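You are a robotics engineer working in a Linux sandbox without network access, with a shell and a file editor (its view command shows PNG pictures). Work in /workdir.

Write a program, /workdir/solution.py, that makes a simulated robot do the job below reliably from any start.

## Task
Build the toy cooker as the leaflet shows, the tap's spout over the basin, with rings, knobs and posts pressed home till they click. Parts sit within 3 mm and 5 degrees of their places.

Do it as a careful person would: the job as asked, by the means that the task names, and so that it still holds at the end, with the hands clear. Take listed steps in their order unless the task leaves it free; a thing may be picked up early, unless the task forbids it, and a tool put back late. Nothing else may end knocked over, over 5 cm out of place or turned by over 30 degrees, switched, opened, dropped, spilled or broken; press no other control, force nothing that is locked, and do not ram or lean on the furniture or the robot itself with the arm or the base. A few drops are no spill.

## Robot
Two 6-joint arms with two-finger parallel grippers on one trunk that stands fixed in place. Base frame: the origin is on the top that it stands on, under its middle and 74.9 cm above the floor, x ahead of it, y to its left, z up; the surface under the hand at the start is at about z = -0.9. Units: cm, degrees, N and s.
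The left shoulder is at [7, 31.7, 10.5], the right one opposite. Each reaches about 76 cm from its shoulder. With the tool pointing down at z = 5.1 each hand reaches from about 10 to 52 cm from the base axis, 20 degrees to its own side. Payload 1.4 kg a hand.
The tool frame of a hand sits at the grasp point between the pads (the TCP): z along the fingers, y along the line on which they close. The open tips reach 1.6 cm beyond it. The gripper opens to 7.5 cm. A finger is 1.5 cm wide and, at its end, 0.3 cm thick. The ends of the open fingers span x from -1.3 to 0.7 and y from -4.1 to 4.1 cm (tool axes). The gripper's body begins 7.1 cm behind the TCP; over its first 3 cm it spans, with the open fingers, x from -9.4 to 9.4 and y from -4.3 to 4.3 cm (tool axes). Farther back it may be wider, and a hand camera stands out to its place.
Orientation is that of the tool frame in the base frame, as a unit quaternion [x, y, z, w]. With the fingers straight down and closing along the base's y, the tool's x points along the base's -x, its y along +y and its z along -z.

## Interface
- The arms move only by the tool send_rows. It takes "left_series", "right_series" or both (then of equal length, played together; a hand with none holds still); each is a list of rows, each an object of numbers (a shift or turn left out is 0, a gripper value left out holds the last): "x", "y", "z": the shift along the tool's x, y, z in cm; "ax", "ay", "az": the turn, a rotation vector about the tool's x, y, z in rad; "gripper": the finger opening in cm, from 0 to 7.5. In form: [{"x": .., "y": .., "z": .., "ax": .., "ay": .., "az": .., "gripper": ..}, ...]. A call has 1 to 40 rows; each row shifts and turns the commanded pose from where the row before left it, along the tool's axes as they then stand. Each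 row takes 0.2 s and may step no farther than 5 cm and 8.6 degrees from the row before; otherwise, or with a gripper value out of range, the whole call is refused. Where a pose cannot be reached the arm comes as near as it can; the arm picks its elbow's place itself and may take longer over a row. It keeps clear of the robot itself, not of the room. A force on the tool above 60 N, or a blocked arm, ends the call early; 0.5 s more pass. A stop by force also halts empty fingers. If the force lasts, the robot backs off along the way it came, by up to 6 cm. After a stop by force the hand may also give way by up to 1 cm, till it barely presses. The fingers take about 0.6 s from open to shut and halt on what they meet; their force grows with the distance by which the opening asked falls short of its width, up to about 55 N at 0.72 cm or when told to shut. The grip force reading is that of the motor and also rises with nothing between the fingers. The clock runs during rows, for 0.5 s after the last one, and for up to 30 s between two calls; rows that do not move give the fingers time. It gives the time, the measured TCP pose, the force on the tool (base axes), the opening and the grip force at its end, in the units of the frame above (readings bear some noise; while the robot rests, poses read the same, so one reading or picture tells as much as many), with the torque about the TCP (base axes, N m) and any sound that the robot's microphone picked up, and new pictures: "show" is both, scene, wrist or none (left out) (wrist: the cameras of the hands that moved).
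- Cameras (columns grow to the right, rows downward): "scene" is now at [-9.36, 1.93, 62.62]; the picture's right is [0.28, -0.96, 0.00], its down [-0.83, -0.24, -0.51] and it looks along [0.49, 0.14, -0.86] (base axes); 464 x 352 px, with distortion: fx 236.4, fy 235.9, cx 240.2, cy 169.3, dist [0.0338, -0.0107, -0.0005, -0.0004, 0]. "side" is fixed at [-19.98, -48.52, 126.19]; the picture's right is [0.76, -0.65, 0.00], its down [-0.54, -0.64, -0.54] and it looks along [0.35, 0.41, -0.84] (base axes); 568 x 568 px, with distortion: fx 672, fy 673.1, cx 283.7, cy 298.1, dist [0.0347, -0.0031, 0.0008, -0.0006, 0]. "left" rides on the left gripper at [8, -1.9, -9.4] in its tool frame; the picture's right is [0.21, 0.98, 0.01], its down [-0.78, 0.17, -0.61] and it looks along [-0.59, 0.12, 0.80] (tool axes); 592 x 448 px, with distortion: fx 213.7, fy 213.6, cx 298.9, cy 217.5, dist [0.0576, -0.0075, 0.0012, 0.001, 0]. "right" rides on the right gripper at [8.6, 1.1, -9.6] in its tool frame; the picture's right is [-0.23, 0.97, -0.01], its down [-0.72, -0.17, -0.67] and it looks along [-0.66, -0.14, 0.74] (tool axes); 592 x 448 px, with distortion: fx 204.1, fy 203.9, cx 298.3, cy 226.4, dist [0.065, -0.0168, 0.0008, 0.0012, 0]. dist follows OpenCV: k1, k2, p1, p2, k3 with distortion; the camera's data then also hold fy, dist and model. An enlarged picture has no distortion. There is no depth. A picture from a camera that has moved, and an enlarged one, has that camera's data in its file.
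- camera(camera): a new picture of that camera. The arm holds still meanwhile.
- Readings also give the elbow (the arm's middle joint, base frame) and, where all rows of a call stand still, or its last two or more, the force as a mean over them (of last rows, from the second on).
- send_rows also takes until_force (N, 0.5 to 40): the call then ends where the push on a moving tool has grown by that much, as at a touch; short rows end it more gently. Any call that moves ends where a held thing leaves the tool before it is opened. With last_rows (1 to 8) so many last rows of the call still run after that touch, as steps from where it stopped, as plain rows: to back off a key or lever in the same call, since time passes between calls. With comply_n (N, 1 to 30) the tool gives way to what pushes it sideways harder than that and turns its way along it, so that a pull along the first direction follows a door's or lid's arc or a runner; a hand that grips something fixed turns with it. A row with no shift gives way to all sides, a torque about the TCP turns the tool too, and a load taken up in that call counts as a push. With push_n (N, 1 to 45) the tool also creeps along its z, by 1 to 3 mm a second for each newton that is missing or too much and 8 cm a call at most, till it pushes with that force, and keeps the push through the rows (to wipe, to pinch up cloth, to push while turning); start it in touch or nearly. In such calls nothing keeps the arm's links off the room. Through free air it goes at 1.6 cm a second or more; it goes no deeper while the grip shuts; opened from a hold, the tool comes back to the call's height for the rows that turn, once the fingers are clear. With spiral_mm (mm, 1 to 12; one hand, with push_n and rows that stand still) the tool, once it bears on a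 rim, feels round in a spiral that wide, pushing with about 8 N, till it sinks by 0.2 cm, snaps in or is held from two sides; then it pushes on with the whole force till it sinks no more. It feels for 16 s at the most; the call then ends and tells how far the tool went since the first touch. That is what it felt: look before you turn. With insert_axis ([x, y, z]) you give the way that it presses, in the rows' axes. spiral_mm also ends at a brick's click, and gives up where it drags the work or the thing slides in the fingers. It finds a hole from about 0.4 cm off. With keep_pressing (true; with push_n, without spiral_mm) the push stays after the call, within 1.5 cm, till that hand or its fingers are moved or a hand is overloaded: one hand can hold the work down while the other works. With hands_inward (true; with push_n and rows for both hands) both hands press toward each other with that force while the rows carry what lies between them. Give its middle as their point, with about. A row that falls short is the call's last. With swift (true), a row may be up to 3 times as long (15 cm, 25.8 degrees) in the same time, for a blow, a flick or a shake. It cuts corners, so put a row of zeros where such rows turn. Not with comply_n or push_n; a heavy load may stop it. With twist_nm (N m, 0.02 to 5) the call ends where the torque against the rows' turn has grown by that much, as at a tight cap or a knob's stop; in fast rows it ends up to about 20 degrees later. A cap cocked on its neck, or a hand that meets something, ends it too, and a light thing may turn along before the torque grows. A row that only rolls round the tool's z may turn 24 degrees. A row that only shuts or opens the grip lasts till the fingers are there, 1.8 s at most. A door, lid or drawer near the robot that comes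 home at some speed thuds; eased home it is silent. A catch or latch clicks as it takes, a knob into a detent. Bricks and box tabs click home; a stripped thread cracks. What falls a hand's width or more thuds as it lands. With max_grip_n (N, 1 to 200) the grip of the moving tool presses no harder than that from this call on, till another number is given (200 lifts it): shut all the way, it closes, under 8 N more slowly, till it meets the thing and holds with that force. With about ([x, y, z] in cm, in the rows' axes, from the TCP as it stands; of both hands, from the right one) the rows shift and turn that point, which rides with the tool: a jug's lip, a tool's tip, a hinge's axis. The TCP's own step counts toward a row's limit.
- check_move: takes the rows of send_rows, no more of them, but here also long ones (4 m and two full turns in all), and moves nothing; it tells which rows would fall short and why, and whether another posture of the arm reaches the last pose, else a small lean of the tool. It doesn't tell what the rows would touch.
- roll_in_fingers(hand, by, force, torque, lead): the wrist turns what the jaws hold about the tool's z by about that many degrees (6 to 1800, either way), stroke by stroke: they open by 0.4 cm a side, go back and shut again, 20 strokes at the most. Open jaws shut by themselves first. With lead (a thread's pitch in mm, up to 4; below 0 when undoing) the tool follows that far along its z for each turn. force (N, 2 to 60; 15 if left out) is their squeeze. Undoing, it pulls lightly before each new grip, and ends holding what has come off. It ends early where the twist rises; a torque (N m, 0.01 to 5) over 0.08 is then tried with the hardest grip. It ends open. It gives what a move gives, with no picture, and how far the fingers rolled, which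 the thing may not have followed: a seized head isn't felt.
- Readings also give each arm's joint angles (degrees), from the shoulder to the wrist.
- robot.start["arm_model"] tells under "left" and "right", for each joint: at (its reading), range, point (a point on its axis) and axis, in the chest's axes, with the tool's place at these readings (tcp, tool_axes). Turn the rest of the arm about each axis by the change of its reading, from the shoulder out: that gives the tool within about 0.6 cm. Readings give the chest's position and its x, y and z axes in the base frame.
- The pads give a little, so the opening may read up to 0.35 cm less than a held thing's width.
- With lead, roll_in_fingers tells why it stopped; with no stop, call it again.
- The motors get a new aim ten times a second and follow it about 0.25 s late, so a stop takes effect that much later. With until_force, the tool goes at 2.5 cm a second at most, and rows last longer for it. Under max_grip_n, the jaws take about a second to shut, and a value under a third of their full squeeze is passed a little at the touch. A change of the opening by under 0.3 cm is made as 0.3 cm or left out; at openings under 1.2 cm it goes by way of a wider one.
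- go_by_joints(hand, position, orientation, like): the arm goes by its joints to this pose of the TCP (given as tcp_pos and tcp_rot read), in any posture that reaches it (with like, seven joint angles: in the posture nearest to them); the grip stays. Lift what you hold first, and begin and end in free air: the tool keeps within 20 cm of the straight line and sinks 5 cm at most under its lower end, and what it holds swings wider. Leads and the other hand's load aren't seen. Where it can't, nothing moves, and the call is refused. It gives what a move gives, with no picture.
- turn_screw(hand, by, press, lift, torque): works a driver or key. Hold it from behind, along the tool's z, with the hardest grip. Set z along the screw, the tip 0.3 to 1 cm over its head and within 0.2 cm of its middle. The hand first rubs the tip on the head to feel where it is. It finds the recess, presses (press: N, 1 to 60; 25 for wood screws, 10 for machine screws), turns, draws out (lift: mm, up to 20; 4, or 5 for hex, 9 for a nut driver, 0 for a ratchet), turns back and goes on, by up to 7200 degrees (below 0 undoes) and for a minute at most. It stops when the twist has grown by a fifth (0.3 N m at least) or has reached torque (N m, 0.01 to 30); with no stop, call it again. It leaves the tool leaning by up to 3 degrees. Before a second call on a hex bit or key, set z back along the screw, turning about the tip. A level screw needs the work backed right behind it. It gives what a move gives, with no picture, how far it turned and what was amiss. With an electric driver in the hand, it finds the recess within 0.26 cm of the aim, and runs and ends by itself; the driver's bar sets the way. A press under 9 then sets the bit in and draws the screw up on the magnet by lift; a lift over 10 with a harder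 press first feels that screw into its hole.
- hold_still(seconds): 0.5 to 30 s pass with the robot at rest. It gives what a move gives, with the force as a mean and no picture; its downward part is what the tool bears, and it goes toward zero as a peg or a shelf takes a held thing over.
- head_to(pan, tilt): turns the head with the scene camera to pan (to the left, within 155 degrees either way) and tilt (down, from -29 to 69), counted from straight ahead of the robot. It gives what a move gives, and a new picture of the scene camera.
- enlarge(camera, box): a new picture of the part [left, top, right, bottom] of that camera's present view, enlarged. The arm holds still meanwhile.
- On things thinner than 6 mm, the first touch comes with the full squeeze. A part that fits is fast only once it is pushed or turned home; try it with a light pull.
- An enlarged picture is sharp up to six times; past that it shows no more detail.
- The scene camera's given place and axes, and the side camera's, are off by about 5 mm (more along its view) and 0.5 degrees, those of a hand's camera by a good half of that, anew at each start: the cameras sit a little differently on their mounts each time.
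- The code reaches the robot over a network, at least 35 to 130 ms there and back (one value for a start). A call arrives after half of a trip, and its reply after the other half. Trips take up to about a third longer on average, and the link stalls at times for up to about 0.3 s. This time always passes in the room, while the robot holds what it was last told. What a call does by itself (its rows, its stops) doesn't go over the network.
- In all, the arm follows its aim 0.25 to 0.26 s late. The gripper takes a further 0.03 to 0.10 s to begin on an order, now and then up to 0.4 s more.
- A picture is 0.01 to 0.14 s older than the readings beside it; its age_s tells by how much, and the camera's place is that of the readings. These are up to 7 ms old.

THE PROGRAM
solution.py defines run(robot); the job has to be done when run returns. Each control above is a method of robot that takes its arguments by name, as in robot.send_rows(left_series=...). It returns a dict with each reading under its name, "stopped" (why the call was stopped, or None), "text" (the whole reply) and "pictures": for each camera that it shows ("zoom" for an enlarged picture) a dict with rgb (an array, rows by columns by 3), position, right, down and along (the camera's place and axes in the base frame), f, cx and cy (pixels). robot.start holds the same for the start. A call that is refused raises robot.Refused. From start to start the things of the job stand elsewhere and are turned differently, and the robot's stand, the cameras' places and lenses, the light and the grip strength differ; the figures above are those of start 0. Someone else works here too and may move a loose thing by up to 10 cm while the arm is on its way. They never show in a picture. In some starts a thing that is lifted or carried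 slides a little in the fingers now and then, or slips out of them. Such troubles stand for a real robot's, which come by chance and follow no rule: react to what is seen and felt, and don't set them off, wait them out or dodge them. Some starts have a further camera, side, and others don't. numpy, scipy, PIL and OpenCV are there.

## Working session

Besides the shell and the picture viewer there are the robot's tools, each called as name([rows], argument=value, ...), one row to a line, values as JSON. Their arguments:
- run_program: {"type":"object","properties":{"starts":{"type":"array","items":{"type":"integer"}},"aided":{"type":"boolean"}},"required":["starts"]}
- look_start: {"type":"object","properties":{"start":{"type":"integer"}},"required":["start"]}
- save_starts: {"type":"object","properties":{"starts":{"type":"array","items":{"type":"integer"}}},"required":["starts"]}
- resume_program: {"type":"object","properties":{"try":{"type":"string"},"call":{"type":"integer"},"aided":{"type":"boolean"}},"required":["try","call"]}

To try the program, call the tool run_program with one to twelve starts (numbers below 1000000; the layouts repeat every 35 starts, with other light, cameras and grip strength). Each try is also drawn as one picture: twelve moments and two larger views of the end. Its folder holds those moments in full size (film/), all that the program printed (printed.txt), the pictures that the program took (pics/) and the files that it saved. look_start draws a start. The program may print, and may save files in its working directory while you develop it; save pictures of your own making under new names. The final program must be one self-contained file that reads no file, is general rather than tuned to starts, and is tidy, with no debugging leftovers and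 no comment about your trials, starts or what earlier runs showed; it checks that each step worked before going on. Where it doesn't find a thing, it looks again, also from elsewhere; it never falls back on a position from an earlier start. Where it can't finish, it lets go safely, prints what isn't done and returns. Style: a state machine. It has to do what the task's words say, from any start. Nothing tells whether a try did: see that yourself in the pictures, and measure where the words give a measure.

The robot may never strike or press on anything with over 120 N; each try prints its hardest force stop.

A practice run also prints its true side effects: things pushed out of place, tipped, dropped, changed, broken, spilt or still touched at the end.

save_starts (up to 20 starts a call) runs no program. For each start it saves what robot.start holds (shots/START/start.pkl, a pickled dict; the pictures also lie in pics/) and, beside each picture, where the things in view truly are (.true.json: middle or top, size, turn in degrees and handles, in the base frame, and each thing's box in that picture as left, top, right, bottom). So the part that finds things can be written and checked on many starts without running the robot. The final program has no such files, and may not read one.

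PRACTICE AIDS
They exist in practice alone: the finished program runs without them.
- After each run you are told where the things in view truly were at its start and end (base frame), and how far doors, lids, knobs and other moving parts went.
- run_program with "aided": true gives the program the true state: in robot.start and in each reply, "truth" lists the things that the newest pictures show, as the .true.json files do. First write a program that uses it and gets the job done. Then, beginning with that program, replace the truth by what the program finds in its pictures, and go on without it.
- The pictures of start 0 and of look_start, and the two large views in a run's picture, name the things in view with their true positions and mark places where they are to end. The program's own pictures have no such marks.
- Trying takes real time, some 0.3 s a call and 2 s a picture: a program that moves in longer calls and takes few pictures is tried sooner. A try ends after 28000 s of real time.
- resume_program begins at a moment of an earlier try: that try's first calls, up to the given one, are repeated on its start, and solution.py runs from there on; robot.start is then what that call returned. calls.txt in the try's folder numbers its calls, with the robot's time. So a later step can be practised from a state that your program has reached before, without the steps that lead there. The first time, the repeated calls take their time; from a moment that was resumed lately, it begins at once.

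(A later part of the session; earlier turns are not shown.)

```bash
cd /workdir && cat src/a_base.py src/b_parts.py
```

```text
"""Builds the toy cooker of the leaflet with two arms, guided by the head and hand cameras.

Lengths are in cm and angles in radians; a pose is a 4 x 4 matrix in the base frame.
"""
import itertools
from collections import Counter, namedtuple
from enum import Enum

import cv2
import numpy as np
from scipy import ndimage
from scipy.optimize import least_squares
from scipy.spatial import ConvexHull
from scipy.spatial.transform import Rotation

DEG = np.pi / 180
X, Y, Z = 0, 1, 2
RANDOM = np.random.default_rng(0)


class Trouble(Exception):
    """A step did not work out; the state machine decides how to go on."""


# ---------------------------------------------------------------- poses

def twist(v):
    """The poses that shift by v[..., :3] and turn by the rotation vectors v[..., 3:]."""
    v = np.asarray(v, float)
    out = np.zeros(v.shape[:-1] + (4, 4))
    out[..., :3, :3] = Rotation.from_rotvec(v[..., 3:].reshape(-1, 3)).as_matrix().reshape(v.shape[:-1] + (3, 3))
    out[..., :3, 3], out[..., 3, 3] = v[..., :3], 1
    return out


def untwist(pose):
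    turns = Rotation.from_matrix(pose[..., :3, :3].reshape(-1, 3, 3)).as_rotvec()
    return np.concatenate([pose[..., :3, 3], turns.reshape(pose.shape[:-2] + (3,))], -1)


def shift(x=0.0, y=0.0, z=0.0):
    out = np.tile(np.eye(4), np.broadcast(x, y, z).shape + (1, 1))
    out[..., 0, 3], out[..., 1, 3], out[..., 2, 3] = x, y, z
    return out


def turn(axis, angle):
    i, j = (axis + 1) % 3, (axis + 2) % 3
    out = np.tile(np.eye(4), np.shape(angle) + (1, 1))
    out[..., i, i] = out[..., j, j] = np.cos(angle)
    out[..., j, i] = np.sin(angle)
    out[..., i, j] = -out[..., j, i]
    return out


def inverse(pose):
    out = np.array(pose)
    out[..., :3, :3] = np.swapaxes(pose[..., :3, :3], -1, -2)
    out[..., :3, 3:] = -out[..., :3, :3] @ pose[..., :3, 3:]
    return out


def spin(pose, vectors):
    return vectors @ np.swapaxes(pose[..., :3, :3], -1, -2)


def carry(pose, points):
    return spin(pose, points) + pose[..., None, :3, 3]


def length(v):
    return np.sqrt(np.einsum("...i,...i", v, v))


def unit(v):
    return v / (length(v)[..., None] + 1e-12)


def heading(pose):
    return np.arctan2(pose[..., 1, 0], pose[..., 0, 0])


def gap(a, b):
    """The distance and the angle between two poses."""
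    v = untwist(inverse(a) @ b)
    return length(v[..., :3]), length(v[..., 3:])


def blend(a, b, shares):
    """The poses at these shares of the straight way from a to b."""
    return a @ twist(np.multiply.outer(shares, untwist(inverse(a) @ b)))


def ramp(value, low, high):
    return np.clip((value - low) / (high - low), 0, 1)


def grid(*axes):
    return np.array(list(itertools.product(*axes)), float)


CUBE = grid((-1, 1), (-1, 1), (-1, 1))


# ---------------------------------------------------------------- the robot's build

ARM_BASES = {"left": (6.0, 30.0, 10.5), "right": (6.0, -30.0, 10.5)}
SHOULDER_OUT, UPPER_ARM, FOREARM, WRIST_LINK = 2.0, 26.4, (24.5, 6.0), 7.4
WRIST_TO_TOOL = turn(Y, np.pi / 2) @ shift(4.4, 0, 16.63)
JOINT_AXES = (Z, Y, Y, Y, Z, X)
JOINT_LOW = np.array([-148, -88, 2, -88, -88, -118]) * DEG
JOINT_HIGH = np.array([148, 118, 175, 88, 88, 118]) * DEG
STIFFNESS = np.array([80.0, 80.0, 80.0, 10.0, 10.0, 10.0])        # N m per radian
SAG = np.array([0.0, 0.04, 0.08, 0.3, 0.9, 0.0]) * DEG            # bending that the readings miss, per N m
BACKLASH = np.array([0.1, 0.0, 0.0, 0.0, 0.02, 0.04]) * DEG
STOWED = np.array([0, -45, 110, -25, 0, 0]) * DEG
FINGER_TIP, WIDEST = 1.6, 7.5
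POINTING_DOWN = turn(Y, np.pi)
NECK, NECK_TO_EYE = (-16.0, 0.0, 69.4), shift(9.37, 0, 2.51) @ turn(Y, np.pi / 2) @ turn(Z, -np.pi / 2)


def links(base, q):
    """The frames of the six joints, and that of the tool, at the joint angles q[..., 6]."""
    steps = (base, shift(SHOULDER_OUT), shift(z=UPPER_ARM) @ turn(Y, -np.pi / 2),
             shift(FOREARM[0], 0, FOREARM[1]), shift(WRIST_LINK), np.eye(4))
    frames = [np.eye(4)]
    for i, (step, axis) in enumerate(zip(steps, JOINT_AXES)):
        frames.append(frames[-1] @ step @ turn(axis, q[..., i]))
    return frames[1:] + [frames[-1] @ WRIST_TO_TOOL]


def tool_at(base, q):
    return links(base, q)[-1]


def joints_for(base, tool):
    """The joint angles for tool poses; nan where the arm is too short."""
    wrist = inverse(base) @ tool @ inverse(WRIST_TO_TOOL)
    place = wrist[..., :3, 3]
    swing = np.arctan2(place[..., 1], place[..., 0])
    axes = turn(Z, -swing) @ wrist
    pitch = np.arctan2(-axes[..., 2, 0], axes[..., 0, 0])
    out = np.hypot(place[..., 0], place[..., 1]) - SHOULDER_OUT - WRIST_LINK * np.cos(pitch)
    up = place[..., 2] + WRIST_LINK * np.sin(pitch)
    forearm = np.hypot(*FOREARM)
    cosine = (out ** 2 + up ** 2 - UPPER_ARM ** 2 - forearm ** 2) / (2 * UPPER_ARM * forearm)
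    bend = np.arccos(np.where(abs(cosine) <= 1, cosine, np.nan))
    shoulder = np.arctan2(out, up) - np.arctan2(forearm * np.sin(bend), UPPER_ARM + forearm * cosine)
    elbow = bend + np.arctan2(FOREARM[1], FOREARM[0])
    nod = (pitch - shoulder - elbow + 1.5 * np.pi) % (2 * np.pi) - np.pi
    return np.stack([swing, shoulder, elbow, nod, np.arcsin(np.clip(axes[..., 1, 0], -1, 1)),
                     np.arctan2(-axes[..., 1, 2], axes[..., 1, 1])], -1)


def joint_torques(frames, point, force):
    """What a force (N) at a point does about each joint (N m)."""
    return np.stack([(np.cross(point - f[..., :3, 3], force) * f[..., :3, axis]).sum(-1) / 100
                     for f, axis in zip(frames, JOINT_AXES)], -1)


def own_weight(q):
    """The torques of the arm's weight about its joints."""
    frames, total = links(np.eye(4), q), 0
    for link, middle, weight in ((1, (0, 0, 13.2), 11.8), (2, (12.2, 0, 3), 9.8), (3, (3.5, 0, 0), 8.3),
                                 (5, (7, 0, 0), 8.8)):
        point = carry(frames[link], np.array([middle], float))[..., 0, :]
        total = total + joint_torques(frames, point, (0, 0, -weight)) * (np.arange(6) <= link)
    return total


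def hand_balls(camera):
    """Balls (x, y, z, radius, jaw) in the tool frame that cover the shut gripper and its camera."""
    balls = []
    for z, back, thick in ((1.45, -0.8, 0.3), (0.8, -1.4, 0.56), (0, -2.2, 0.85), (-1.1, -3.2, 1.25),
                           (-2.4, -4.4, 1.7), (-3.9, -5.9, 2.2), (-5.9, -9.7, 2.5)):
        r = thick / 2
        for x in np.linspace(0.7 - r, back + r, 2 + int(-back / 2.5)):
            balls += [(x, jaw * r, z, r, jaw) for jaw in (-1, 1)]
    balls += [(x, y, -7.9, 1.7, 0) for x in (-8.4, -5.7, -3, -0.4) for y in (-3.3, -1.1, 1.1, 3.3)]
    balls += [(-4.4, 0, z, 3.6, 0) for z in (-11, -15)]
    balls += [(camera[0] + 0.6, camera[1], camera[2] - 1.0, 1.9, 0)]
    balls += [(x, camera[1] * x / 8, -11.7, 1.3, 0) for x in (0.5, 3, 5.5)]
    return np.array(balls)


def hand_hulls(opening):
    """The corners of convex bodies in the tool frame that cover the fingers and their rail, with a little to spare."""
    finger = np.array([(1, -0.15, 1.9), (1, 0.5, 1.9), (-1.3, -0.15, 1.9), (-1.3, 0.5, 1.9), (1, -0.15, -7),
                       (1, 2.9, -7), (1, 2.9, -4.5), (-9.6, -0.15, -7), (-9.6, 2.9, -7), (-9.6, -0.15, -5.5)])
    return [(finger + (0, opening / 2, 0)) * (1, jaw, 1) for jaw in (-1, 1)] + [(-4.3, 0, -8) + CUBE * (5.3, 4.7, 2)]


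LINK_BALLS = {3: np.array([(7.4, 0, 0, 4.3), (7.4, 0, 6, 4.5)]),
              2: np.array([(x, 0, 6, 4.3) for x in (24.5, 18, 12, 6, 0)]),
              1: np.array([(0, 0, z, 5.0) for z in (26.4, 21, 15, 9)])}
ROBOT_BOXES = ([((6, y, 0), (4.5, 10.5, 2.2)) for y in (-30, 30)] + [((6, y, 7), (5, 5, 7)) for y in (-30, 30)]
               + [((0, 0, 0), (5, 5, 3.5)), ((0, 0, 5), (3, 3, 5)), ((-12, 0, 62), (8, 9, 8))]
               + [((-0.38 * (z - 8), 0, z), (3.5, 2.5, 5)) for z in (14, 24, 34, 44, 52)])
MAST_BALLS = np.array([(-0.38 * (z - 8), 0, z, 2.6) for z in range(8, 50, 2)])


# ---------------------------------------------------------------- the parts

CHAMFER = 0.15
BLOCK = dict(long=27.0, wide=17.0, high=6.5, body=6.1, basin=2.44, tap=1.2, post_long=2.46, post_wide=1.86)
BASIN = dict(high=2.6, rim=2.8, inner=2.15, body=2.39, sunk=1.8, foot=0.28)
TAP = dict(tenon=1.14, sunk=1.6, collar=1.7, neck=0.72, column=0.66, high=4.8, arm=3.99, out=3.3, pipe=0.43,
           nozzle=2.62, bend=0.62)
RING = dict(high=1.5, radius=2.7, first=0.65, pitch=0.35, fillet=0.04)
KNOB = dict(high=2.0, radius=1.4, dot=0.5, fillet=0.3, foot=0.02)
POST = dict(long=2.4, wide=1.8, shoulder=12.9, high=14.3, pin=0.55, groove=0.75, sunk=2.2, foot=0.15)
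BOARD = dict(long=22.1, thick=0.6, high=10.4)
PLANK = dict(long=27.0, wide=4.0, high=1.6, hole=0.62)
REST = dict(long=25.0, wide=9.0, high=2.2, floor=0.6, post_x=8.5, post_y=-2.2, board_y=2.4)
LEAFLET = dict(long=42.0, deep=19.3, high=26.5)

# The leaflet's steps in their order: the kind of part, and its place from the middle of the block's top.
STEPS = (("basin", (7.0, -0.6, -BASIN["sunk"])),
         ("tap", (7.0, 4.0, 0)),
         ("ring", (-8.8, 0.3, 0)), ("ring", (-2.0, 0.3, 0)),
         ("red knob", (-8.8, -6.0, 0)), ("red knob", (-2.0, -6.0, 0)), ("blue knob", (7.0, -6.0, 0)),
         ("post", (-11.8, 6.9, -POST["sunk"])), ("post", (11.8, 6.9, -POST["sunk"])),
         ("board", (0, 6.9, 0)),
         ("plank", (0, 6.9, POST["shoulder"] - POST["sunk"])))


class Kind:
    """What all parts of one kind share: the outline that cameras see, the bulk, and the ways to hold them.

    The methods take the lengths of the nominal toy and store them multiplied by its scale.
    """

    def __init__(self, name, colour, scale, folds=1, entry=0.0, drop=0.0, clicks=False, squeeze=200):
        self.name, self.colour, self.scale, self.clicks = name, colour, scale, clicks
        self.entry = entry * scale                      # how far the part goes in from the first touch
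        self.drop = drop * scale                        # how far above its seat it may be let go
        self.squeeze = squeeze                          # the hardest grip that it gets, in N
        self.round = folds > 4
        self.twins = turn(Z, np.arange(folds) * 2 * np.pi / folds)
        self.marks, self.tubes, self.boxes, self.solids = [], [], [], []
        self.grasps, self.widths, self.costs, self.lies = [], [], [], []
        self.skirt = np.zeros((0, 3))                   # points beside a large thing that do not have its colour

    def line(self, a, b, count):
        a, b = np.array(a) * self.scale, np.array(b) * self.scale
        self.marks += [(a + (b - a) * (i + 1) / (count + 1), unit(b - a)) for i in range(count)]

    def rectangle(self, x, y, z, long, wide, step):
        for k in (-0.5, 0.5):
            self.line((x - long / 2, y + k * wide, z), (x + long / 2, y + k * wide, z), int(long / step))
            self.line((x + k * long, y - wide / 2, z), (x + k * long, y + wide / 2, z), int(wide / step))

    def circle(self, x, y, z, radius, count):
        for a in np.arange(count) * 2 * np.pi / count:
            c, s = np.cos(a), np.sin(a)
            self.marks.append((np.array([x + radius * c, y + radius * s, z]) * self.scale, np.array([-s, c, 0])))

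    def tube(self, a, b, radius, count):
        self.tubes.append((np.array(a) * self.scale, np.array(b) * self.scale, radius * self.scale, count))

    def bulk(self, x, y, low, high, long, wide, sides=4):
        """An upright prism, with that many sides, that hides things and must not be run into."""
        middle, half = np.array([[x, y, (low + high) / 2], [long / 2, wide / 2, (high - low) / 2]]) * self.scale
        self.boxes.append((middle, half))
        self.solids.append(prism(middle, half, sides))

    def cuboid(self, low, high, long, wide, step):
        self.bulk(0, 0, low, high, long, wide)
        for z in (low, high):
            self.rectangle(0, 0, z, long, wide, step)
        for x, y in grid((-long / 2, long / 2), (-wide / 2, wide / 2)):
            self.line((x, y, low), (x, y, high), int((high - low) / step))

    def cylinder(self, low, high, radius, count):
        self.bulk(0, 0, low, high, 2 * radius, 2 * radius, 12)
        self.tube((0, 0, low), (0, 0, high), radius, count)

    def grasp(self, point, swing, tilt, beyond, width, cost, lie=np.eye(4)):
        """A grasp from above whose fingertips reach that far beyond the point, tilted about the closing line."""
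        self.grasps.append(shift(*np.array(point) * self.scale) @ inverse(lie) @ turn(Z, swing * DEG)
                           @ turn(Y, -tilt * DEG) @ POINTING_DOWN @ shift(z=beyond - FINGER_TIP))
        self.widths.append(width * self.scale)
        self.costs.append(cost)

    def finish(self, *lies):
        """Takes the turns in which the part can lie on a table, the usual one first."""
        self.points, self.directions = (np.array(v) for v in zip(*self.marks))
        self.grasps, self.widths, self.costs = np.array(self.grasps), np.array(self.widths), np.array(self.costs)
        self.corners = np.vstack([middle + half * CUBE for middle, half in self.boxes])
        self.middle = (self.corners.min(0) + self.corners.max(0)) / 2
        self.radius = length(self.corners - self.middle).max()
        for lie in lies:
            lowest = carry(lie, self.outline(self.middle + 99 * lie[0, :3])[0] - self.middle)[:, 2].min()
            self.lies.append(shift(z=-lowest) @ lie @ shift(*-self.middle))
        balls = []
        for middle, half in self.boxes:
            r = np.clip(half.min(), 0.6, 1.4)
            spans = [np.linspace(-h, h, int(np.ceil(h / r * 0.8)) + 1) for h in np.maximum(half - 0.8 * r, 0)]
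            balls += [(*(middle + p), r) for p in grid(*spans)]
        self.balls = np.array(balls)
        low, high = self.corners.min(0), self.corners.max(0)
        cloud = low + (high - low) * (np.arange(1500)[:, None] * (0.8192, 0.6710, 0.5497) % 1)
        self.skin = cloud[hidden(cloud, cloud + 1e-3, self.solids, 0.08)][:60]      # points that lie within the part
        return self

    def outline(self, eye):
        """The points and directions of the edges, with the flanks of round bodies as seen from that point."""
        points, directions = [self.points], [self.directions]
        for a, b, radius, count in self.tubes:
            axis = unit(b - a)
            toward = eye - a - axis * ((eye - a) @ axis)
            near = radius / max(length(toward), radius)
            along = a + np.outer(np.arange(1, count + 1) / (count + 1), b - a) + radius * near * unit(toward)
            aside = radius * np.sqrt(1 - near ** 2) * np.cross(axis, unit(toward))
            points += [along + aside, along - aside]
            directions.append(np.tile(axis, (2 * count, 1)))
        return np.vstack(points), np.vstack(directions)

    def nearest_twin(self, pose, to):
        """Of the poses in which the part looks the same as in this one, the nearest to another."""
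        if self.round:
            between = inverse(pose) @ to
            return pose @ turn(Z, np.arctan2(between[1, 0] - between[0, 1], between[0, 0] + between[1, 1]))
        twins = pose @ self.twins
        return twins[gap(twins, to)[1].argmin()]


def prism(middle, half, sides=4):
    """The planes (normal and offset, negative inside) of an upright prism."""
    angles = np.arange(sides) * 2 * np.pi / sides
    normals = np.vstack([np.c_[np.cos(angles), np.sin(angles), 0 * angles], [[0, 0, 1], [0, 0, -1]]])
    reach = length(normals * half) * np.where(normals[:, 2] == 0, 1 if sides == 4 else np.cos(np.pi / sides), 1)
    return np.c_[normals, -reach - normals @ middle]


UPRIGHT, ON_ITS_SIDE, UPSIDE_DOWN = np.eye(4), turn(Y, np.pi / 2), turn(Y, np.pi)


def make_block(scale):
    d, kind = BLOCK, Kind("block", "wood", scale)
    kind.cuboid(-d["body"], 0, d["long"], d["wide"], 0.8)
    kind.circle(0, 0, -d["high"], 1, 4)                 # where its feet meet the table
    for name, (x, y, _) in STEPS:
        if name == "basin":
            kind.circle(x, y, 0, d["basin"], 32)
        elif name == "tap":
            kind.rectangle(x, y, 0, d["tap"], d["tap"], 0.29)
        elif name == "post":
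            kind.rectangle(x, y, 0, d["post_long"], d["post_wide"], 0.35)
        elif name == "ring" or "knob" in name:
            radius, high = (0.7, 0.95) if name == "ring" else (0.5, 1.25)
            kind.circle(x, y, high, radius - 0.15, 8)
            kind.tube((x, y, 0), (x, y, high - 0.15), radius, 3)
            kind.bulk(x, y, 0, high - 0.15, 2 * radius, 2 * radius, 8)
    x, y, _ = STEPS[0][1]
    for toward, wall, cost in ((0, d["long"] / 2 - x, 0), (-90, d["wide"] / 2 + y, 1.5)):
        width = wall - 0.8 * d["basin"]                 # one finger in the basin's hole, the other outside
        for swing, tilt in grid((toward + 90, toward - 90), (0, 12, 24, 36, -12)):
            tips = np.array([x, y, -1.5]) + carry(turn(Z, toward * DEG), np.array([[wall - width / 2, 0, 0]]))[0]
            tips += (0.022 * tilt - 0.6) * turn(Z, swing * DEG)[:3, 0]
            kind.grasp(tips, swing, tilt, 0, width, cost + (tilt / 25) ** 2)
    return kind.finish(UPRIGHT)


def add_round_grasps(kind, low, high, radius):
    for tilt in (0, 8, 16, 24, 32, 40, 46, -10, -20, -30, -36):
        tip = low + (0.3 + 0.7 * abs(np.sin(tilt * DEG))) / kind.scale
        kind.grasp((0, 0, tip), 0, tilt, 0, 2 * radius, (tilt / 25) ** 2)
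    for tilt in (55, 70, 90, 110, 125, 135, 150, 180, -45, -55, -70, -90, -110, -125, -135, -150):
        kind.grasp((0, 0, high / 2), 0, tilt, 0.4, 2 * radius, 4)


def make_basin(scale):
    d, kind = BASIN, Kind("basin", "grey", scale, 24, BASIN["sunk"], 0.4, squeeze=20)
    kind.cylinder(d["foot"], d["sunk"], d["body"], 4)
    kind.tube((0, 0, d["sunk"]), (0, 0, d["high"]), d["rim"], 3)
    kind.bulk(0, 0, d["sunk"], d["high"] - 0.05, 2 * d["rim"], 2 * d["rim"], 12)
    kind.circle(0, 0, 0, d["body"] - d["foot"], 12)
    for z, radius in ((d["foot"], d["body"]), (d["sunk"], d["rim"]), (d["high"] - 0.04, d["rim"] - 0.04),
                      (d["high"], d["inner"])):
        kind.circle(0, 0, z, radius, 36)
    add_round_grasps(kind, d["sunk"] - 0.3, d["high"], d["rim"])
    return kind.finish(UPRIGHT, UPSIDE_DOWN)


def make_ring(scale):
    d, kind = RING, Kind("ring", "striped", scale, 24, 0.95, clicks=True)
    kind.cylinder(0, d["high"] - d["fillet"], d["radius"], 3)
    for z in (d["fillet"], d["high"] - d["fillet"]):
        kind.circle(0, 0, z, d["radius"] - d["fillet"], 32)
    for i in range(6):
        kind.circle(0, 0, d["high"], d["first"] + i * d["pitch"], 8 + 3 * i)
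    add_round_grasps(kind, 0, d["high"], d["radius"])
    return kind.finish(UPRIGHT, UPSIDE_DOWN)


def make_knob(scale, colour):
    d, kind = KNOB, Kind(colour + " knob", colour, scale, 24, 1.25, clicks=True)
    kind.cylinder(0, d["high"] - d["fillet"], d["radius"], 5)
    kind.bulk(0, 0, d["high"] - d["fillet"], d["high"], *[2 * (d["radius"] - d["fillet"])] * 2, 8)
    kind.circle(0, 0, d["foot"], d["radius"] - d["foot"], 28)
    kind.circle(0, 0, d["high"] - 0.3 * d["fillet"], d["radius"] - 0.3 * d["fillet"], 24)
    kind.circle(0, 0, d["high"], d["dot"], 16)
    add_round_grasps(kind, 0.1, d["high"], d["radius"])
    return kind.finish(UPRIGHT, ON_ITS_SIDE, UPSIDE_DOWN)


def make_tap(scale):
    """The origin lies under the collar, and the spout points along -y."""
    d, kind = TAP, Kind("tap", "metal", scale, 1, TAP["sunk"], 0.3)
    kind.cuboid(CHAMFER - d["sunk"], 0, d["tenon"], d["tenon"], 0.2)
    kind.rectangle(0, 0, -d["sunk"], *[d["tenon"] - 2 * CHAMFER] * 2, 0.2)
    kind.cuboid(0, d["neck"], d["collar"], d["collar"], 0.35)
    kind.cylinder(d["neck"], d["high"], d["column"], 14)
    kind.circle(0, 0, d["high"], d["column"] - 0.05, 14)
    bend = [(0, d["bend"] * (1 - np.sin(a)) - d["out"], d["arm"] - d["bend"] * (1 - np.cos(a)))
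            for a in np.arange(0, 91, 30) * DEG]
    pipe = [(0, -d["column"], d["arm"]), *bend, (0, -d["out"], d["nozzle"])]
    for a, b, count in zip(pipe, pipe[1:], (8, 1, 1, 1, 3)):
        kind.tube(a, b, d["pipe"], count)
    kind.circle(0, -d["out"], d["nozzle"], d["pipe"], 8)
    kind.bulk(0, -d["out"] / 2, d["arm"] - 0.3, d["arm"] + 0.3, 0.55, d["out"] - 0.3)
    kind.bulk(0, -d["out"], d["nozzle"], d["arm"] - 0.3, 2 * d["pipe"], 2 * d["pipe"], 8)
    span, sides = d["column"] + d["out"] + d["pipe"], (turn(Y, 93 * DEG), turn(Y, -93 * DEG))
    for lie, flip in itertools.product(sides, (0, 180)):
        downhill = lie[2, 0] * (1 if flip else -1)

        def add(point, swing, tilt, width, cost):
            beyond = (0.75 * scale - 0.25 - 0.7 * abs(np.sin(tilt * DEG))) / np.cos(tilt * DEG)
            kind.grasp(point, swing + flip, tilt, beyond, width, cost, lie)

        for tilt in (0, 15, -15) + ((25, 31, 36, 41, 45, -28) if downhill < 0 else (-22, -27, -32, -37, 30)):
            add((0, d["column"] - span / 2, 2.9), 0, tilt, span, 1.0)
        for tilt in (0, 20, 38, -20):
            add((0, 0, -0.7), 0, tilt, d["collar"], 2.0)
            add((0, 0.2 - d["out"], 3.55), 90, tilt, d["arm"] + d["pipe"] - d["nozzle"], 2.5)
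    for swing, tilt in grid((90, -90), (0, 12, 24, 36, 46, -12, -24, -36)):
        kind.grasp((0, 0, 3.2), swing, tilt, 0.8, 2 * d["column"], (tilt / 30) ** 2)
    return kind.finish(*sides, turn(X, 52 * DEG))


def make_post(scale):
    d, kind = POST, Kind("post", "wood", scale, 2, POST["sunk"], clicks=True)
    kind.cuboid(d["foot"], d["shoulder"], d["long"], d["wide"], 0.35)
    kind.rectangle(0, 0, 0, d["long"] - 2 * d["foot"], d["wide"] - 2 * d["foot"], 0.5)
    for x, y in grid((-d["long"] / 2, d["long"] / 2), (-d["groove"] / 2, d["groove"] / 2)):
        kind.line((x, y, d["sunk"]), (x, y, d["shoulder"]), 20)
        kind.line((x, y, d["sunk"]), (x, 0, d["sunk"]), 3)
    kind.cylinder(d["shoulder"], d["high"] - 0.15, d["pin"], 3)
    kind.circle(0, 0, d["high"], d["pin"] - 0.15, 10)
    for swing, tilt, z in grid((0, 90), (0, 10, 20, 30, 40, 48, 56, 66, -20, -35, -45, -55), (11.3, 9.3, 7)):
        kind.grasp((0, 0, z), swing, tilt, 1.3 if abs(tilt) < 42 else 0.4, d["long"] if swing else d["wide"],
                   (tilt / 35) ** 2 + swing / 120 + (0.4 if z > 11 else 0))
    return kind.finish(turn(X, np.pi / 2), ON_ITS_SIDE)


def make_board(scale):
    d, kind = BOARD, Kind("board", "teal", scale, 2, POST["shoulder"] - POST["sunk"], 1.5)
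    kind.cuboid(0, d["high"], d["long"], d["thick"], 0.55)
    for x, tilt, deep in grid((-7.5, -5, -2.5, 0, 2.5, 5), (20, 27, 34, 41, 48, 55, 62, -25, -35), (1.0, 2.0, 3.0)):
        kind.grasp((x, 0, d["high"] - deep), 0, tilt, 1.2, d["thick"], (tilt / 45) ** 2 + (x / 6) ** 2 + 0.6 / deep)
    return kind.finish(turn(X, np.pi / 2))


def make_plank(scale):
    d, kind = PLANK, Kind("plank", "red", scale, 2, POST["high"] - POST["shoulder"])
    kind.cuboid(0, d["high"], d["long"], d["wide"], 0.5)
    for name, (x, _, _) in STEPS:
        if name == "post":
            kind.circle(x, 0, d["high"], d["hole"], 14)
    for x, tilt in grid((-7, -3.5, 0, 3.5), (0, 10, 17, 24, 31, 38, 45, -15, -25, -34)):
        tip = (0.3 + 0.7 * abs(np.sin(tilt * DEG))) / scale
        kind.grasp((x, 0, tip), 0, tilt, 0, d["wide"], (tilt / 30) ** 2 + (x / 4) ** 2)
    return kind.finish(UPRIGHT)


def make_rest(scale):
    d, kind = REST, Kind("rest", "grey", scale)
    kind.cuboid(0, d["high"], d["long"], d["wide"], 0.7)
    kind.rectangle(0, d["post_y"], d["high"], 1.25, 1.25, 0.3)
    return kind.finish(UPRIGHT)


def make_leaflet(scale):
    """A card folded to a roof whose ridge runs along x; the printed side faces -y."""
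    d, kind = LEAFLET, Kind("leaflet", "grey", scale)
    for x, z in grid((-0.5, 0.5), (0, 1)):
        foot, ridge = (x * d["long"], -d["deep"] / 2, 0), (x * d["long"], 0, d["high"])
        kind.line(foot, ridge, 12)
        kind.line((0, *(ridge if z else foot)[1:]), ridge if z else foot, 16)
    for low in np.arange(8) / 8:
        kind.bulk(0, 0, low * d["high"], (low + 1 / 8) * d["high"], d["long"], (1 - low) * d["deep"])
    kind.finish(UPRIGHT)
    face = scale * np.array([[d["long"], 0, 0], [0, d["deep"] / 2, d["high"]], [0, -d["deep"] / 2, 0]])
    kind.skin = grid(np.linspace(-0.46, 0.46, 10), (0.04, 0.15, 0.3, 0.5), [1]) @ face
    kind.skirt = np.vstack([grid(np.linspace(-0.5, 0.5, 10), [-0.07], [1]), grid((-0.55, 0.55), (0.03, 0.15, 0.3), [1])]) @ face
    kind.solids = []
    return kind


def make_kinds(scale):
    kinds = [make(scale) for make in (make_block, make_rest, make_basin, make_tap, make_ring, make_post,
                                      make_board, make_plank)]
    return {kind.name: kind for kind in kinds + [make_knob(scale, "red"), make_knob(scale, "blue")]}
```

```bash
cd /workdir && cat src/c_vision.py
```

```text
# ---------------------------------------------------------------- pictures

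class Lens:
    def __init__(self, data):
        self.focal = np.array([data["f"], data.get("fy", data["f"])])
        self.centre = np.array([data["cx"], data["cy"]]) - 0.5
        self.warp = np.array(data.get("dist", np.zeros(5)), float)
        self.size = np.array(data["rgb"].shape[1::-1])

    def project(self, points):
        """The pixels of points that are given in the camera's frame."""
        u = points[..., :2] / np.maximum(points[..., 2:], 0.3)
        if self.warp.any():
            k1, k2, p1, p2 = self.warp[:4]
            r2 = np.minimum(u[..., :1] ** 2 + u[..., 1:] ** 2, 3.5)
            u = u * (1 + r2 * (k1 + r2 * k2) + 2 * np.clip(u @ [[p2], [p1]], -0.01, 0.01)) + r2 * (p2, p1)
        return u * self.focal + self.centre

    def holds(self, pixels, border=3):
        return ((pixels > border) & (pixels < self.size - 1 - border)).all(-1)


def given_pose(data):
    u, _, v = np.linalg.svd(np.array([data["right"], data["down"], data["along"]]).T)
    pose = shift(*data["position"])
    pose[:3, :3] = u @ v
    return pose


def hidden(points, eye, solids, slack=0.04):
    """Which points lie behind one of the convex solids."""
    out = np.zeros(len(points), bool)
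    for planes in solids:
        height = points @ planes[:, :3].T + planes[:, 3] + slack
        climb = (eye - points) @ planes[:, :3].T + 1e-9
        share = -height / climb
        out |= np.where(climb < 0, share, 0).max(1).clip(0) < np.where(climb > 0, share, 1).min(1).clip(None, 1)
    return out


def behind_balls(points, centres, radii):
    """Which points, seen from the origin, lie behind one of the balls."""
    along = (unit(points) @ centres.T).clip(0, length(points)[:, None])
    return (length(unit(points)[:, None] * along[..., None] - centres) < radii).any(1)


def lookup(image, pixels):
    """The values at the nearest pixels; zero beyond the border."""
    columns, rows = np.moveaxis((pixels + 1.5).clip(0, np.add(image.shape[:-3:-1], -1)).astype(int), -1, 0)
    return image[..., rows, columns]


class Picture(Lens):
    """One picture; pose is that of its camera as far as it is known, and the robot's bulk is in the camera's frame."""

    def __init__(self, data, pose, hulls, balls):
        super().__init__(data)
        self.rgb, self.pose, self.hulls, self.balls = data["rgb"], pose, hulls, balls
        self.given = given_pose(data)
        self.solids = [ConvexHull(hull).equations for hull in hulls]
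        self.maps = {}

    def pixels(self, points):
        return self.project(carry(inverse(self.pose), points))

    def behind_robot(self, points):
        """Which points, given in the camera's frame, the robot hides."""
        return behind_balls(points, self.balls[:, :3], self.balls[:, 3]) | hidden(points, np.zeros(3), self.solids)

    def covered(self, things, grow=0.0):
        """Which pixels show the robot or one of the things."""
        out, view = np.zeros(self.size[::-1], np.uint8), inverse(self.pose)
        shapes = self.hulls + [carry(view @ thing.pose, middle + (half + grow) * CUBE)
                               for thing in things for middle, half in thing.kind.boxes]
        for centre, radius in zip(self.balls[:, :3], self.balls[:, 3]):
            shapes.append(centre + halo(centre) * (radius + grow))
        for corners in shapes:
            if corners[:, 2].min() > 1:
                cv2.fillConvexPoly(out, cv2.convexHull(np.round(self.project(corners)).astype(np.int32)), 1)
        return out > 0

    def colour(self, name):
        """How much each pixel has that colour, from 0 to 1, with a blank border for lookup."""
        if "table" not in self.maps:
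            red, green, blue = np.log(cv2.GaussianBlur(self.rgb, (0, 0), 0.7) + np.float32(10)).transpose(2, 0, 1)
            a, b, v = red - green, blue - green, (red + green + blue) / 3
            greens = ((a < -0.07) & (b < -0.04) & (b > -0.5) & (v > 3.8))[::3, ::3]
            usual = [np.median(np.append(m[::3, ::3][greens], [typical] * 200))
                     for m, typical in ((a, -0.22), (b, -0.22), (v, 4.7))]
            da, db, dv = a - usual[0], b - usual[1], v - usual[2]
            table = ramp(np.hypot(da, db / 1.4), 0.12, 0.07) * ramp(dv, -0.85, -0.6) * ramp(dv, 0.5, 0.35)
            pale = ramp(a, 0.24, 0.14) * ramp(b, -0.36, -0.26) * ramp(b, 0.16, 0.08)
            self.maps.update({key: np.pad(value.astype(np.float32), 1) for key, value in dict(
                table=table, red=ramp(a, 0.38, 0.62), blue=ramp(b - a, 0.25, 0.45) * ramp(b, 0.04, 0.16),
                wood=ramp(a, -0.03, 0.04) * ramp(a, 0.6, 0.45) * ramp(a - b, 0.12, 0.3),
                striped=np.maximum(ramp(a, 0.12, 0.4), 0.8 * ramp(dv, -0.5, -0.8)),
                grey=pale * ramp(da, 0.04, 0.12) * ramp(dv, -0.6, -0.3),
                metal=pale * np.maximum(ramp(da, 0.03, 0.12), ramp(abs(dv), 0.3, 0.6)),
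                teal=ramp(a, -0.03, -0.1) * ramp(db - da, 0.04, 0.09) * ramp(dv, -0.25, -0.05)).items()})
        return self.maps[name]

    def edges(self, level):
        """The strength of edges across eight directions in the picture halved that many times."""
        if level not in self.maps:
            image = self.rgb.astype(np.float32)
            for _ in range(level):
                image = cv2.pyrDown(image)
            image = cv2.GaussianBlur(image, (0, 0), 1.1)
            dx, dy = (cv2.Sobel(image, cv2.CV_32F, *d) / (image.mean(2, keepdims=True) + 40) for d in ((1, 0), (0, 1)))
            xx, xy, yy = ((p * q).sum(2) for p, q in ((dx, dx), (dx, dy), (dy, dy)))
            across = np.array([np.sqrt(abs(np.cos(a) ** 2 * xx + np.sin(2 * a) * xy + np.sin(a) ** 2 * yy))
                               for a in np.arange(8) * np.pi / 8], np.float32)
            sharp = np.maximum(across - np.roll(across, 4, 0), 0)
            self.maps[level] = np.pad(sharp / (sharp + 0.3), ((0, 0), (1, 1), (1, 1)))
        return self.maps[level]

    def seek(self, pixels, normals, reach):
        """How far the next edge lies along each normal, and how clear and square to it that is, from 0 to 1."""
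        if "light" not in self.maps:
            self.maps["light"] = cv2.GaussianBlur((self.rgb / np.float32(255)) ** 2.2, (0, 0), 0.7)
        steps = np.arange(-int(reach.max()) - 2, int(reach.max()) + 3)
        lines = [(pixels + aside * normals[:, ::-1] * (1, -1))[:, None] + steps[:, None] * normals[:, None]
                 for aside in (-2, 0, 2)]
        lines = np.array([cv2.remap(self.maps["light"], line.astype(np.float32), None, cv2.INTER_CUBIC,
                                    borderMode=cv2.BORDER_REPLICATE) for line in lines]).clip(0)
        rises = lines[:, :, 2:] - lines[:, :, :-2]
        slope, shade = length(rises.mean(0)), lines.mean(0) ** 0.45
        before, at, after = slope[:, :-2], slope[:, 1:-1], slope[:, 2:]
        skew = length(lines[0] - lines[2])[:, 2:-2] / (2 * at + 1e-6)
        contrast = length(shade[:, 3:-1] - shade[:, 1:-3]) / (shade[:, 2:-2].mean(2) + 0.16)
        contrast = np.minimum(contrast, 0.25) * ramp(skew, 0.65, 0.25)
        near = np.exp(-(steps[2:-2] / reach[:, None]) ** 2) * (abs(steps[2:-2]) <= reach[:, None])
        merit = np.where((at >= before) & (at > after), contrast * near, 0)
        best = np.arange(len(pixels)), merit.argmax(1)
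        fine = (before - after)[best] / np.minimum(2 * (before - 2 * at + after)[best], -1e-9)
        return steps[2:-2][best[1]] + fine.clip(-0.5, 0.5), ramp(contrast[best], 0.025, 0.11) * (merit[best] > 0)


def halo(toward, count=12):
    """Unit vectors all round a line of sight."""
    first = unit(np.cross(toward, (0.13, 0.99, 0.01)))[..., None, :]
    angles = np.arange(count)[:, None] * 2 * np.pi / count
    return np.cos(angles) * first + np.sin(angles) * np.cross(unit(toward)[..., None, :], first)


def colour_match(picture, kind, seen, colours=None):
    """How well the colours on and round a part suit it at the poses seen[...] in the camera's frame."""
    colours, middle = picture.colour(kind.colour) if colours is None else colours, carry(seen, kind.middle[None])
    inside = lookup(colours, picture.project(carry(seen, kind.skin))).mean(-1)
    around = middle + 1.1 * kind.radius * halo(middle[..., 0, :]) if kind.radius < 6 else carry(seen, kind.skirt)
    return inside - lookup(colours, picture.project(around)).sum(-1) / max(around.shape[-2], 1)


# ---------------------------------------------------------------- fitting outlines to pictures

class Play:
    """How things or cameras may be off together: the spreads of shifts along, and turns about, a frame's axes."""

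    def __init__(self, members, frame, shifts, degrees):
        self.members, self.frame = members, frame
        self.spreads = np.r_[np.broadcast_to(shifts, 3), np.broadcast_to(degrees, 3) * DEG]


class Fit:
    """Moves things and cameras within their plays till the things' outlines lie on the edges in the pictures."""

    def __init__(self, pictures, things, plays, others=()):
        self.pictures, self.things, self.plays = pictures, things, plays
        self.others = things + [thing for thing in others if thing not in things]
        self.start = {member: member.pose for member in pictures + things + sum((p.members for p in plays), [])}
        self.free = np.concatenate([play.spreads for play in plays]) > 0
        self.values = np.zeros(len(self.free))          # in units of the spreads
        self.knowledge, self.matches = None, {}

    def pose_of(self, member, values):
        pose = self.start[member]
        for i, play in list(enumerate(self.plays))[::-1]:
            if member in play.members:
                pose = play.frame @ twist(values[..., 6 * i:6 * i + 6] * play.spreads) @ inverse(play.frame) @ pose
        return np.broadcast_to(pose, values.shape[:-1] + (4, 4))

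    def seen(self, picture, thing, values):
        return inverse(self.pose_of(picture, values)) @ self.pose_of(thing, values)

    def adopt(self, values):
        self.values = values
        for member in self.start:
            member.pose = np.array(self.pose_of(member, values))

    def undo(self):
        self.adopt(0 * self.values)

    def sights(self, things, most):
        """For each picture and thing, the points of its outline in view and the edge's normals in the picture."""
        for picture, thing in itertools.product(self.pictures, things):
            seen = inverse(picture.pose) @ thing.pose
            points, directions = thing.kind.outline(inverse(seen)[:3, 3])
            there = carry(seen, points)
            pixels = picture.project(there)
            along = picture.project(carry(seen, points + 0.01 * directions)) - pixels
            keep = np.flatnonzero(picture.holds(pixels) & (there[:, 2] > 2)
                                  & (length(along) * there[:, 2] > 0.002 * picture.focal[0]))
            keep = keep[~picture.behind_robot(there[keep])]
            for other in self.others:
                view = inverse(other.pose) @ picture.pose
                if length(other.middle - thing.middle) < other.kind.radius + thing.kind.radius + 15:
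                    keep = keep[~hidden(carry(view, there[keep]), view[:3, 3], other.kind.solids)]
            keep = keep[::len(keep) // most + 1]
            if len(keep) > 3:
                yield picture, thing, points[keep], unit(along[keep, ::-1] * (1, -1))

    def search(self, things, rounds=8, count=400):
        """Tries poses at random, ever closer round the best ones."""
        moved = np.repeat([any(m in things + self.pictures for m in play.members) for play in self.plays], 6)
        spread, mean = np.diag(1.0 * (self.free & moved)), self.values
        for i in range(rounds):
            self.adopt(mean)
            trials = mean + RANDOM.normal(size=(count * (2 if i == 0 else 1), len(mean))) @ spread
            scores = -(trials ** 2).sum(1) / 2
            sights = list(self.sights(things, 130))
            for picture, thing, points, normals in sights:
                seen = self.seen(picture, thing, trials)
                pixels = picture.project(carry(seen, points))
                scatter = np.median(length(pixels[:40] - pixels[:40].mean(0)))
                across = np.ptp(np.median(pixels[:40], 0), axis=0).max()
                level = int(np.clip(np.log2(min(scatter / 2.5, across / 14) + 1e-3), 0, 3))
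                edges = picture.edges(level)
                ways = np.round(np.arctan2(normals[:, 1], normals[:, 0]) * 8 / np.pi).astype(int) % 8
                columns, rows = (pixels / 2 ** level + 1.5).clip(0, np.add(edges.shape[:0:-1], -1)).astype(int).T
                match = edges[ways[:, None], rows, columns].mean(0)
                match += 0.5 * colour_match(picture, thing.kind, seen)
                scores += 90 * match * min(len(points) / 40, 1) / len(sights) ** 0.5
            best = trials[np.argsort(-scores)[:count // 16]]
            weights = np.linspace(1, 0.1, len(best))
            mean = weights @ best / weights.sum()
            variances, axes = np.linalg.eigh(0.85 * np.cov(best.T) + 0.15 * spread.T @ spread)
            spread = (axes * np.sqrt(variances.clip(0))).T
        self.adopt(mean)
        return self

    def polish(self, reach=0.25, rounds=6):
        """Draws each outline to the edges that lie within reach (cm) of it."""
        nudges = np.vstack([0 * self.values, 1e-3 * np.eye(len(self.values))])
        for i in range(rounds):
            if i % 3 == 0:
                sights = list(self.sights(self.things, 400))
            rows, misses, weights, owners = [np.zeros((0, len(self.values)))], [[]], [[]], []
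            for picture, thing, points, normals in sights:
                there = carry(self.seen(picture, thing, self.values + nudges), points)
                pixels, per_cm = picture.project(there), picture.focal[0] / there[0, :, 2]
                offsets, clear = picture.seek(pixels[0], normals, np.clip(reach * 0.7 ** i * per_cm, 2, 14))
                noise = np.hypot(0.6, 0.025 * per_cm)
                rows.append(((pixels[1:] - pixels[0]) * normals).sum(-1).T * 1e3 / noise[:, None])
                misses.append(offsets / noise)
                weights.append(clear)
                owners += [thing] * len(points)
            rows, misses, weights = np.vstack(rows), np.concatenate(misses), np.concatenate(weights)
            step = 0 * self.values
            for slack in np.array([3, 2, 1.3, 1]) * max(2 * 0.7 ** i, 0.8):
                trust = weights / (1 + ((misses - rows @ step) / slack) ** 2) ** 2
                self.knowledge = 0.4 * rows.T @ (trust[:, None] * rows)
                step = np.linalg.solve(self.knowledge + np.eye(len(step)), 0.4 * rows.T @ (trust * misses) - self.values)
            self.adopt(self.values + step)
        met = weights * np.exp(-(misses - rows @ step) ** 2 / 2)
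        self.matches = {thing: met[[owner is thing for owner in owners]] for thing in self.things}
        return self

    def quality(self, thing):
        """The share of a thing's outline in view that lies on edges; small where little of it shows."""
        return self.matches[thing].sum() / (len(self.matches[thing]) + 8)

    def colour(self, thing):
        return max(colour_match(picture, thing.kind, inverse(picture.pose) @ thing.pose) for picture in self.pictures)
```

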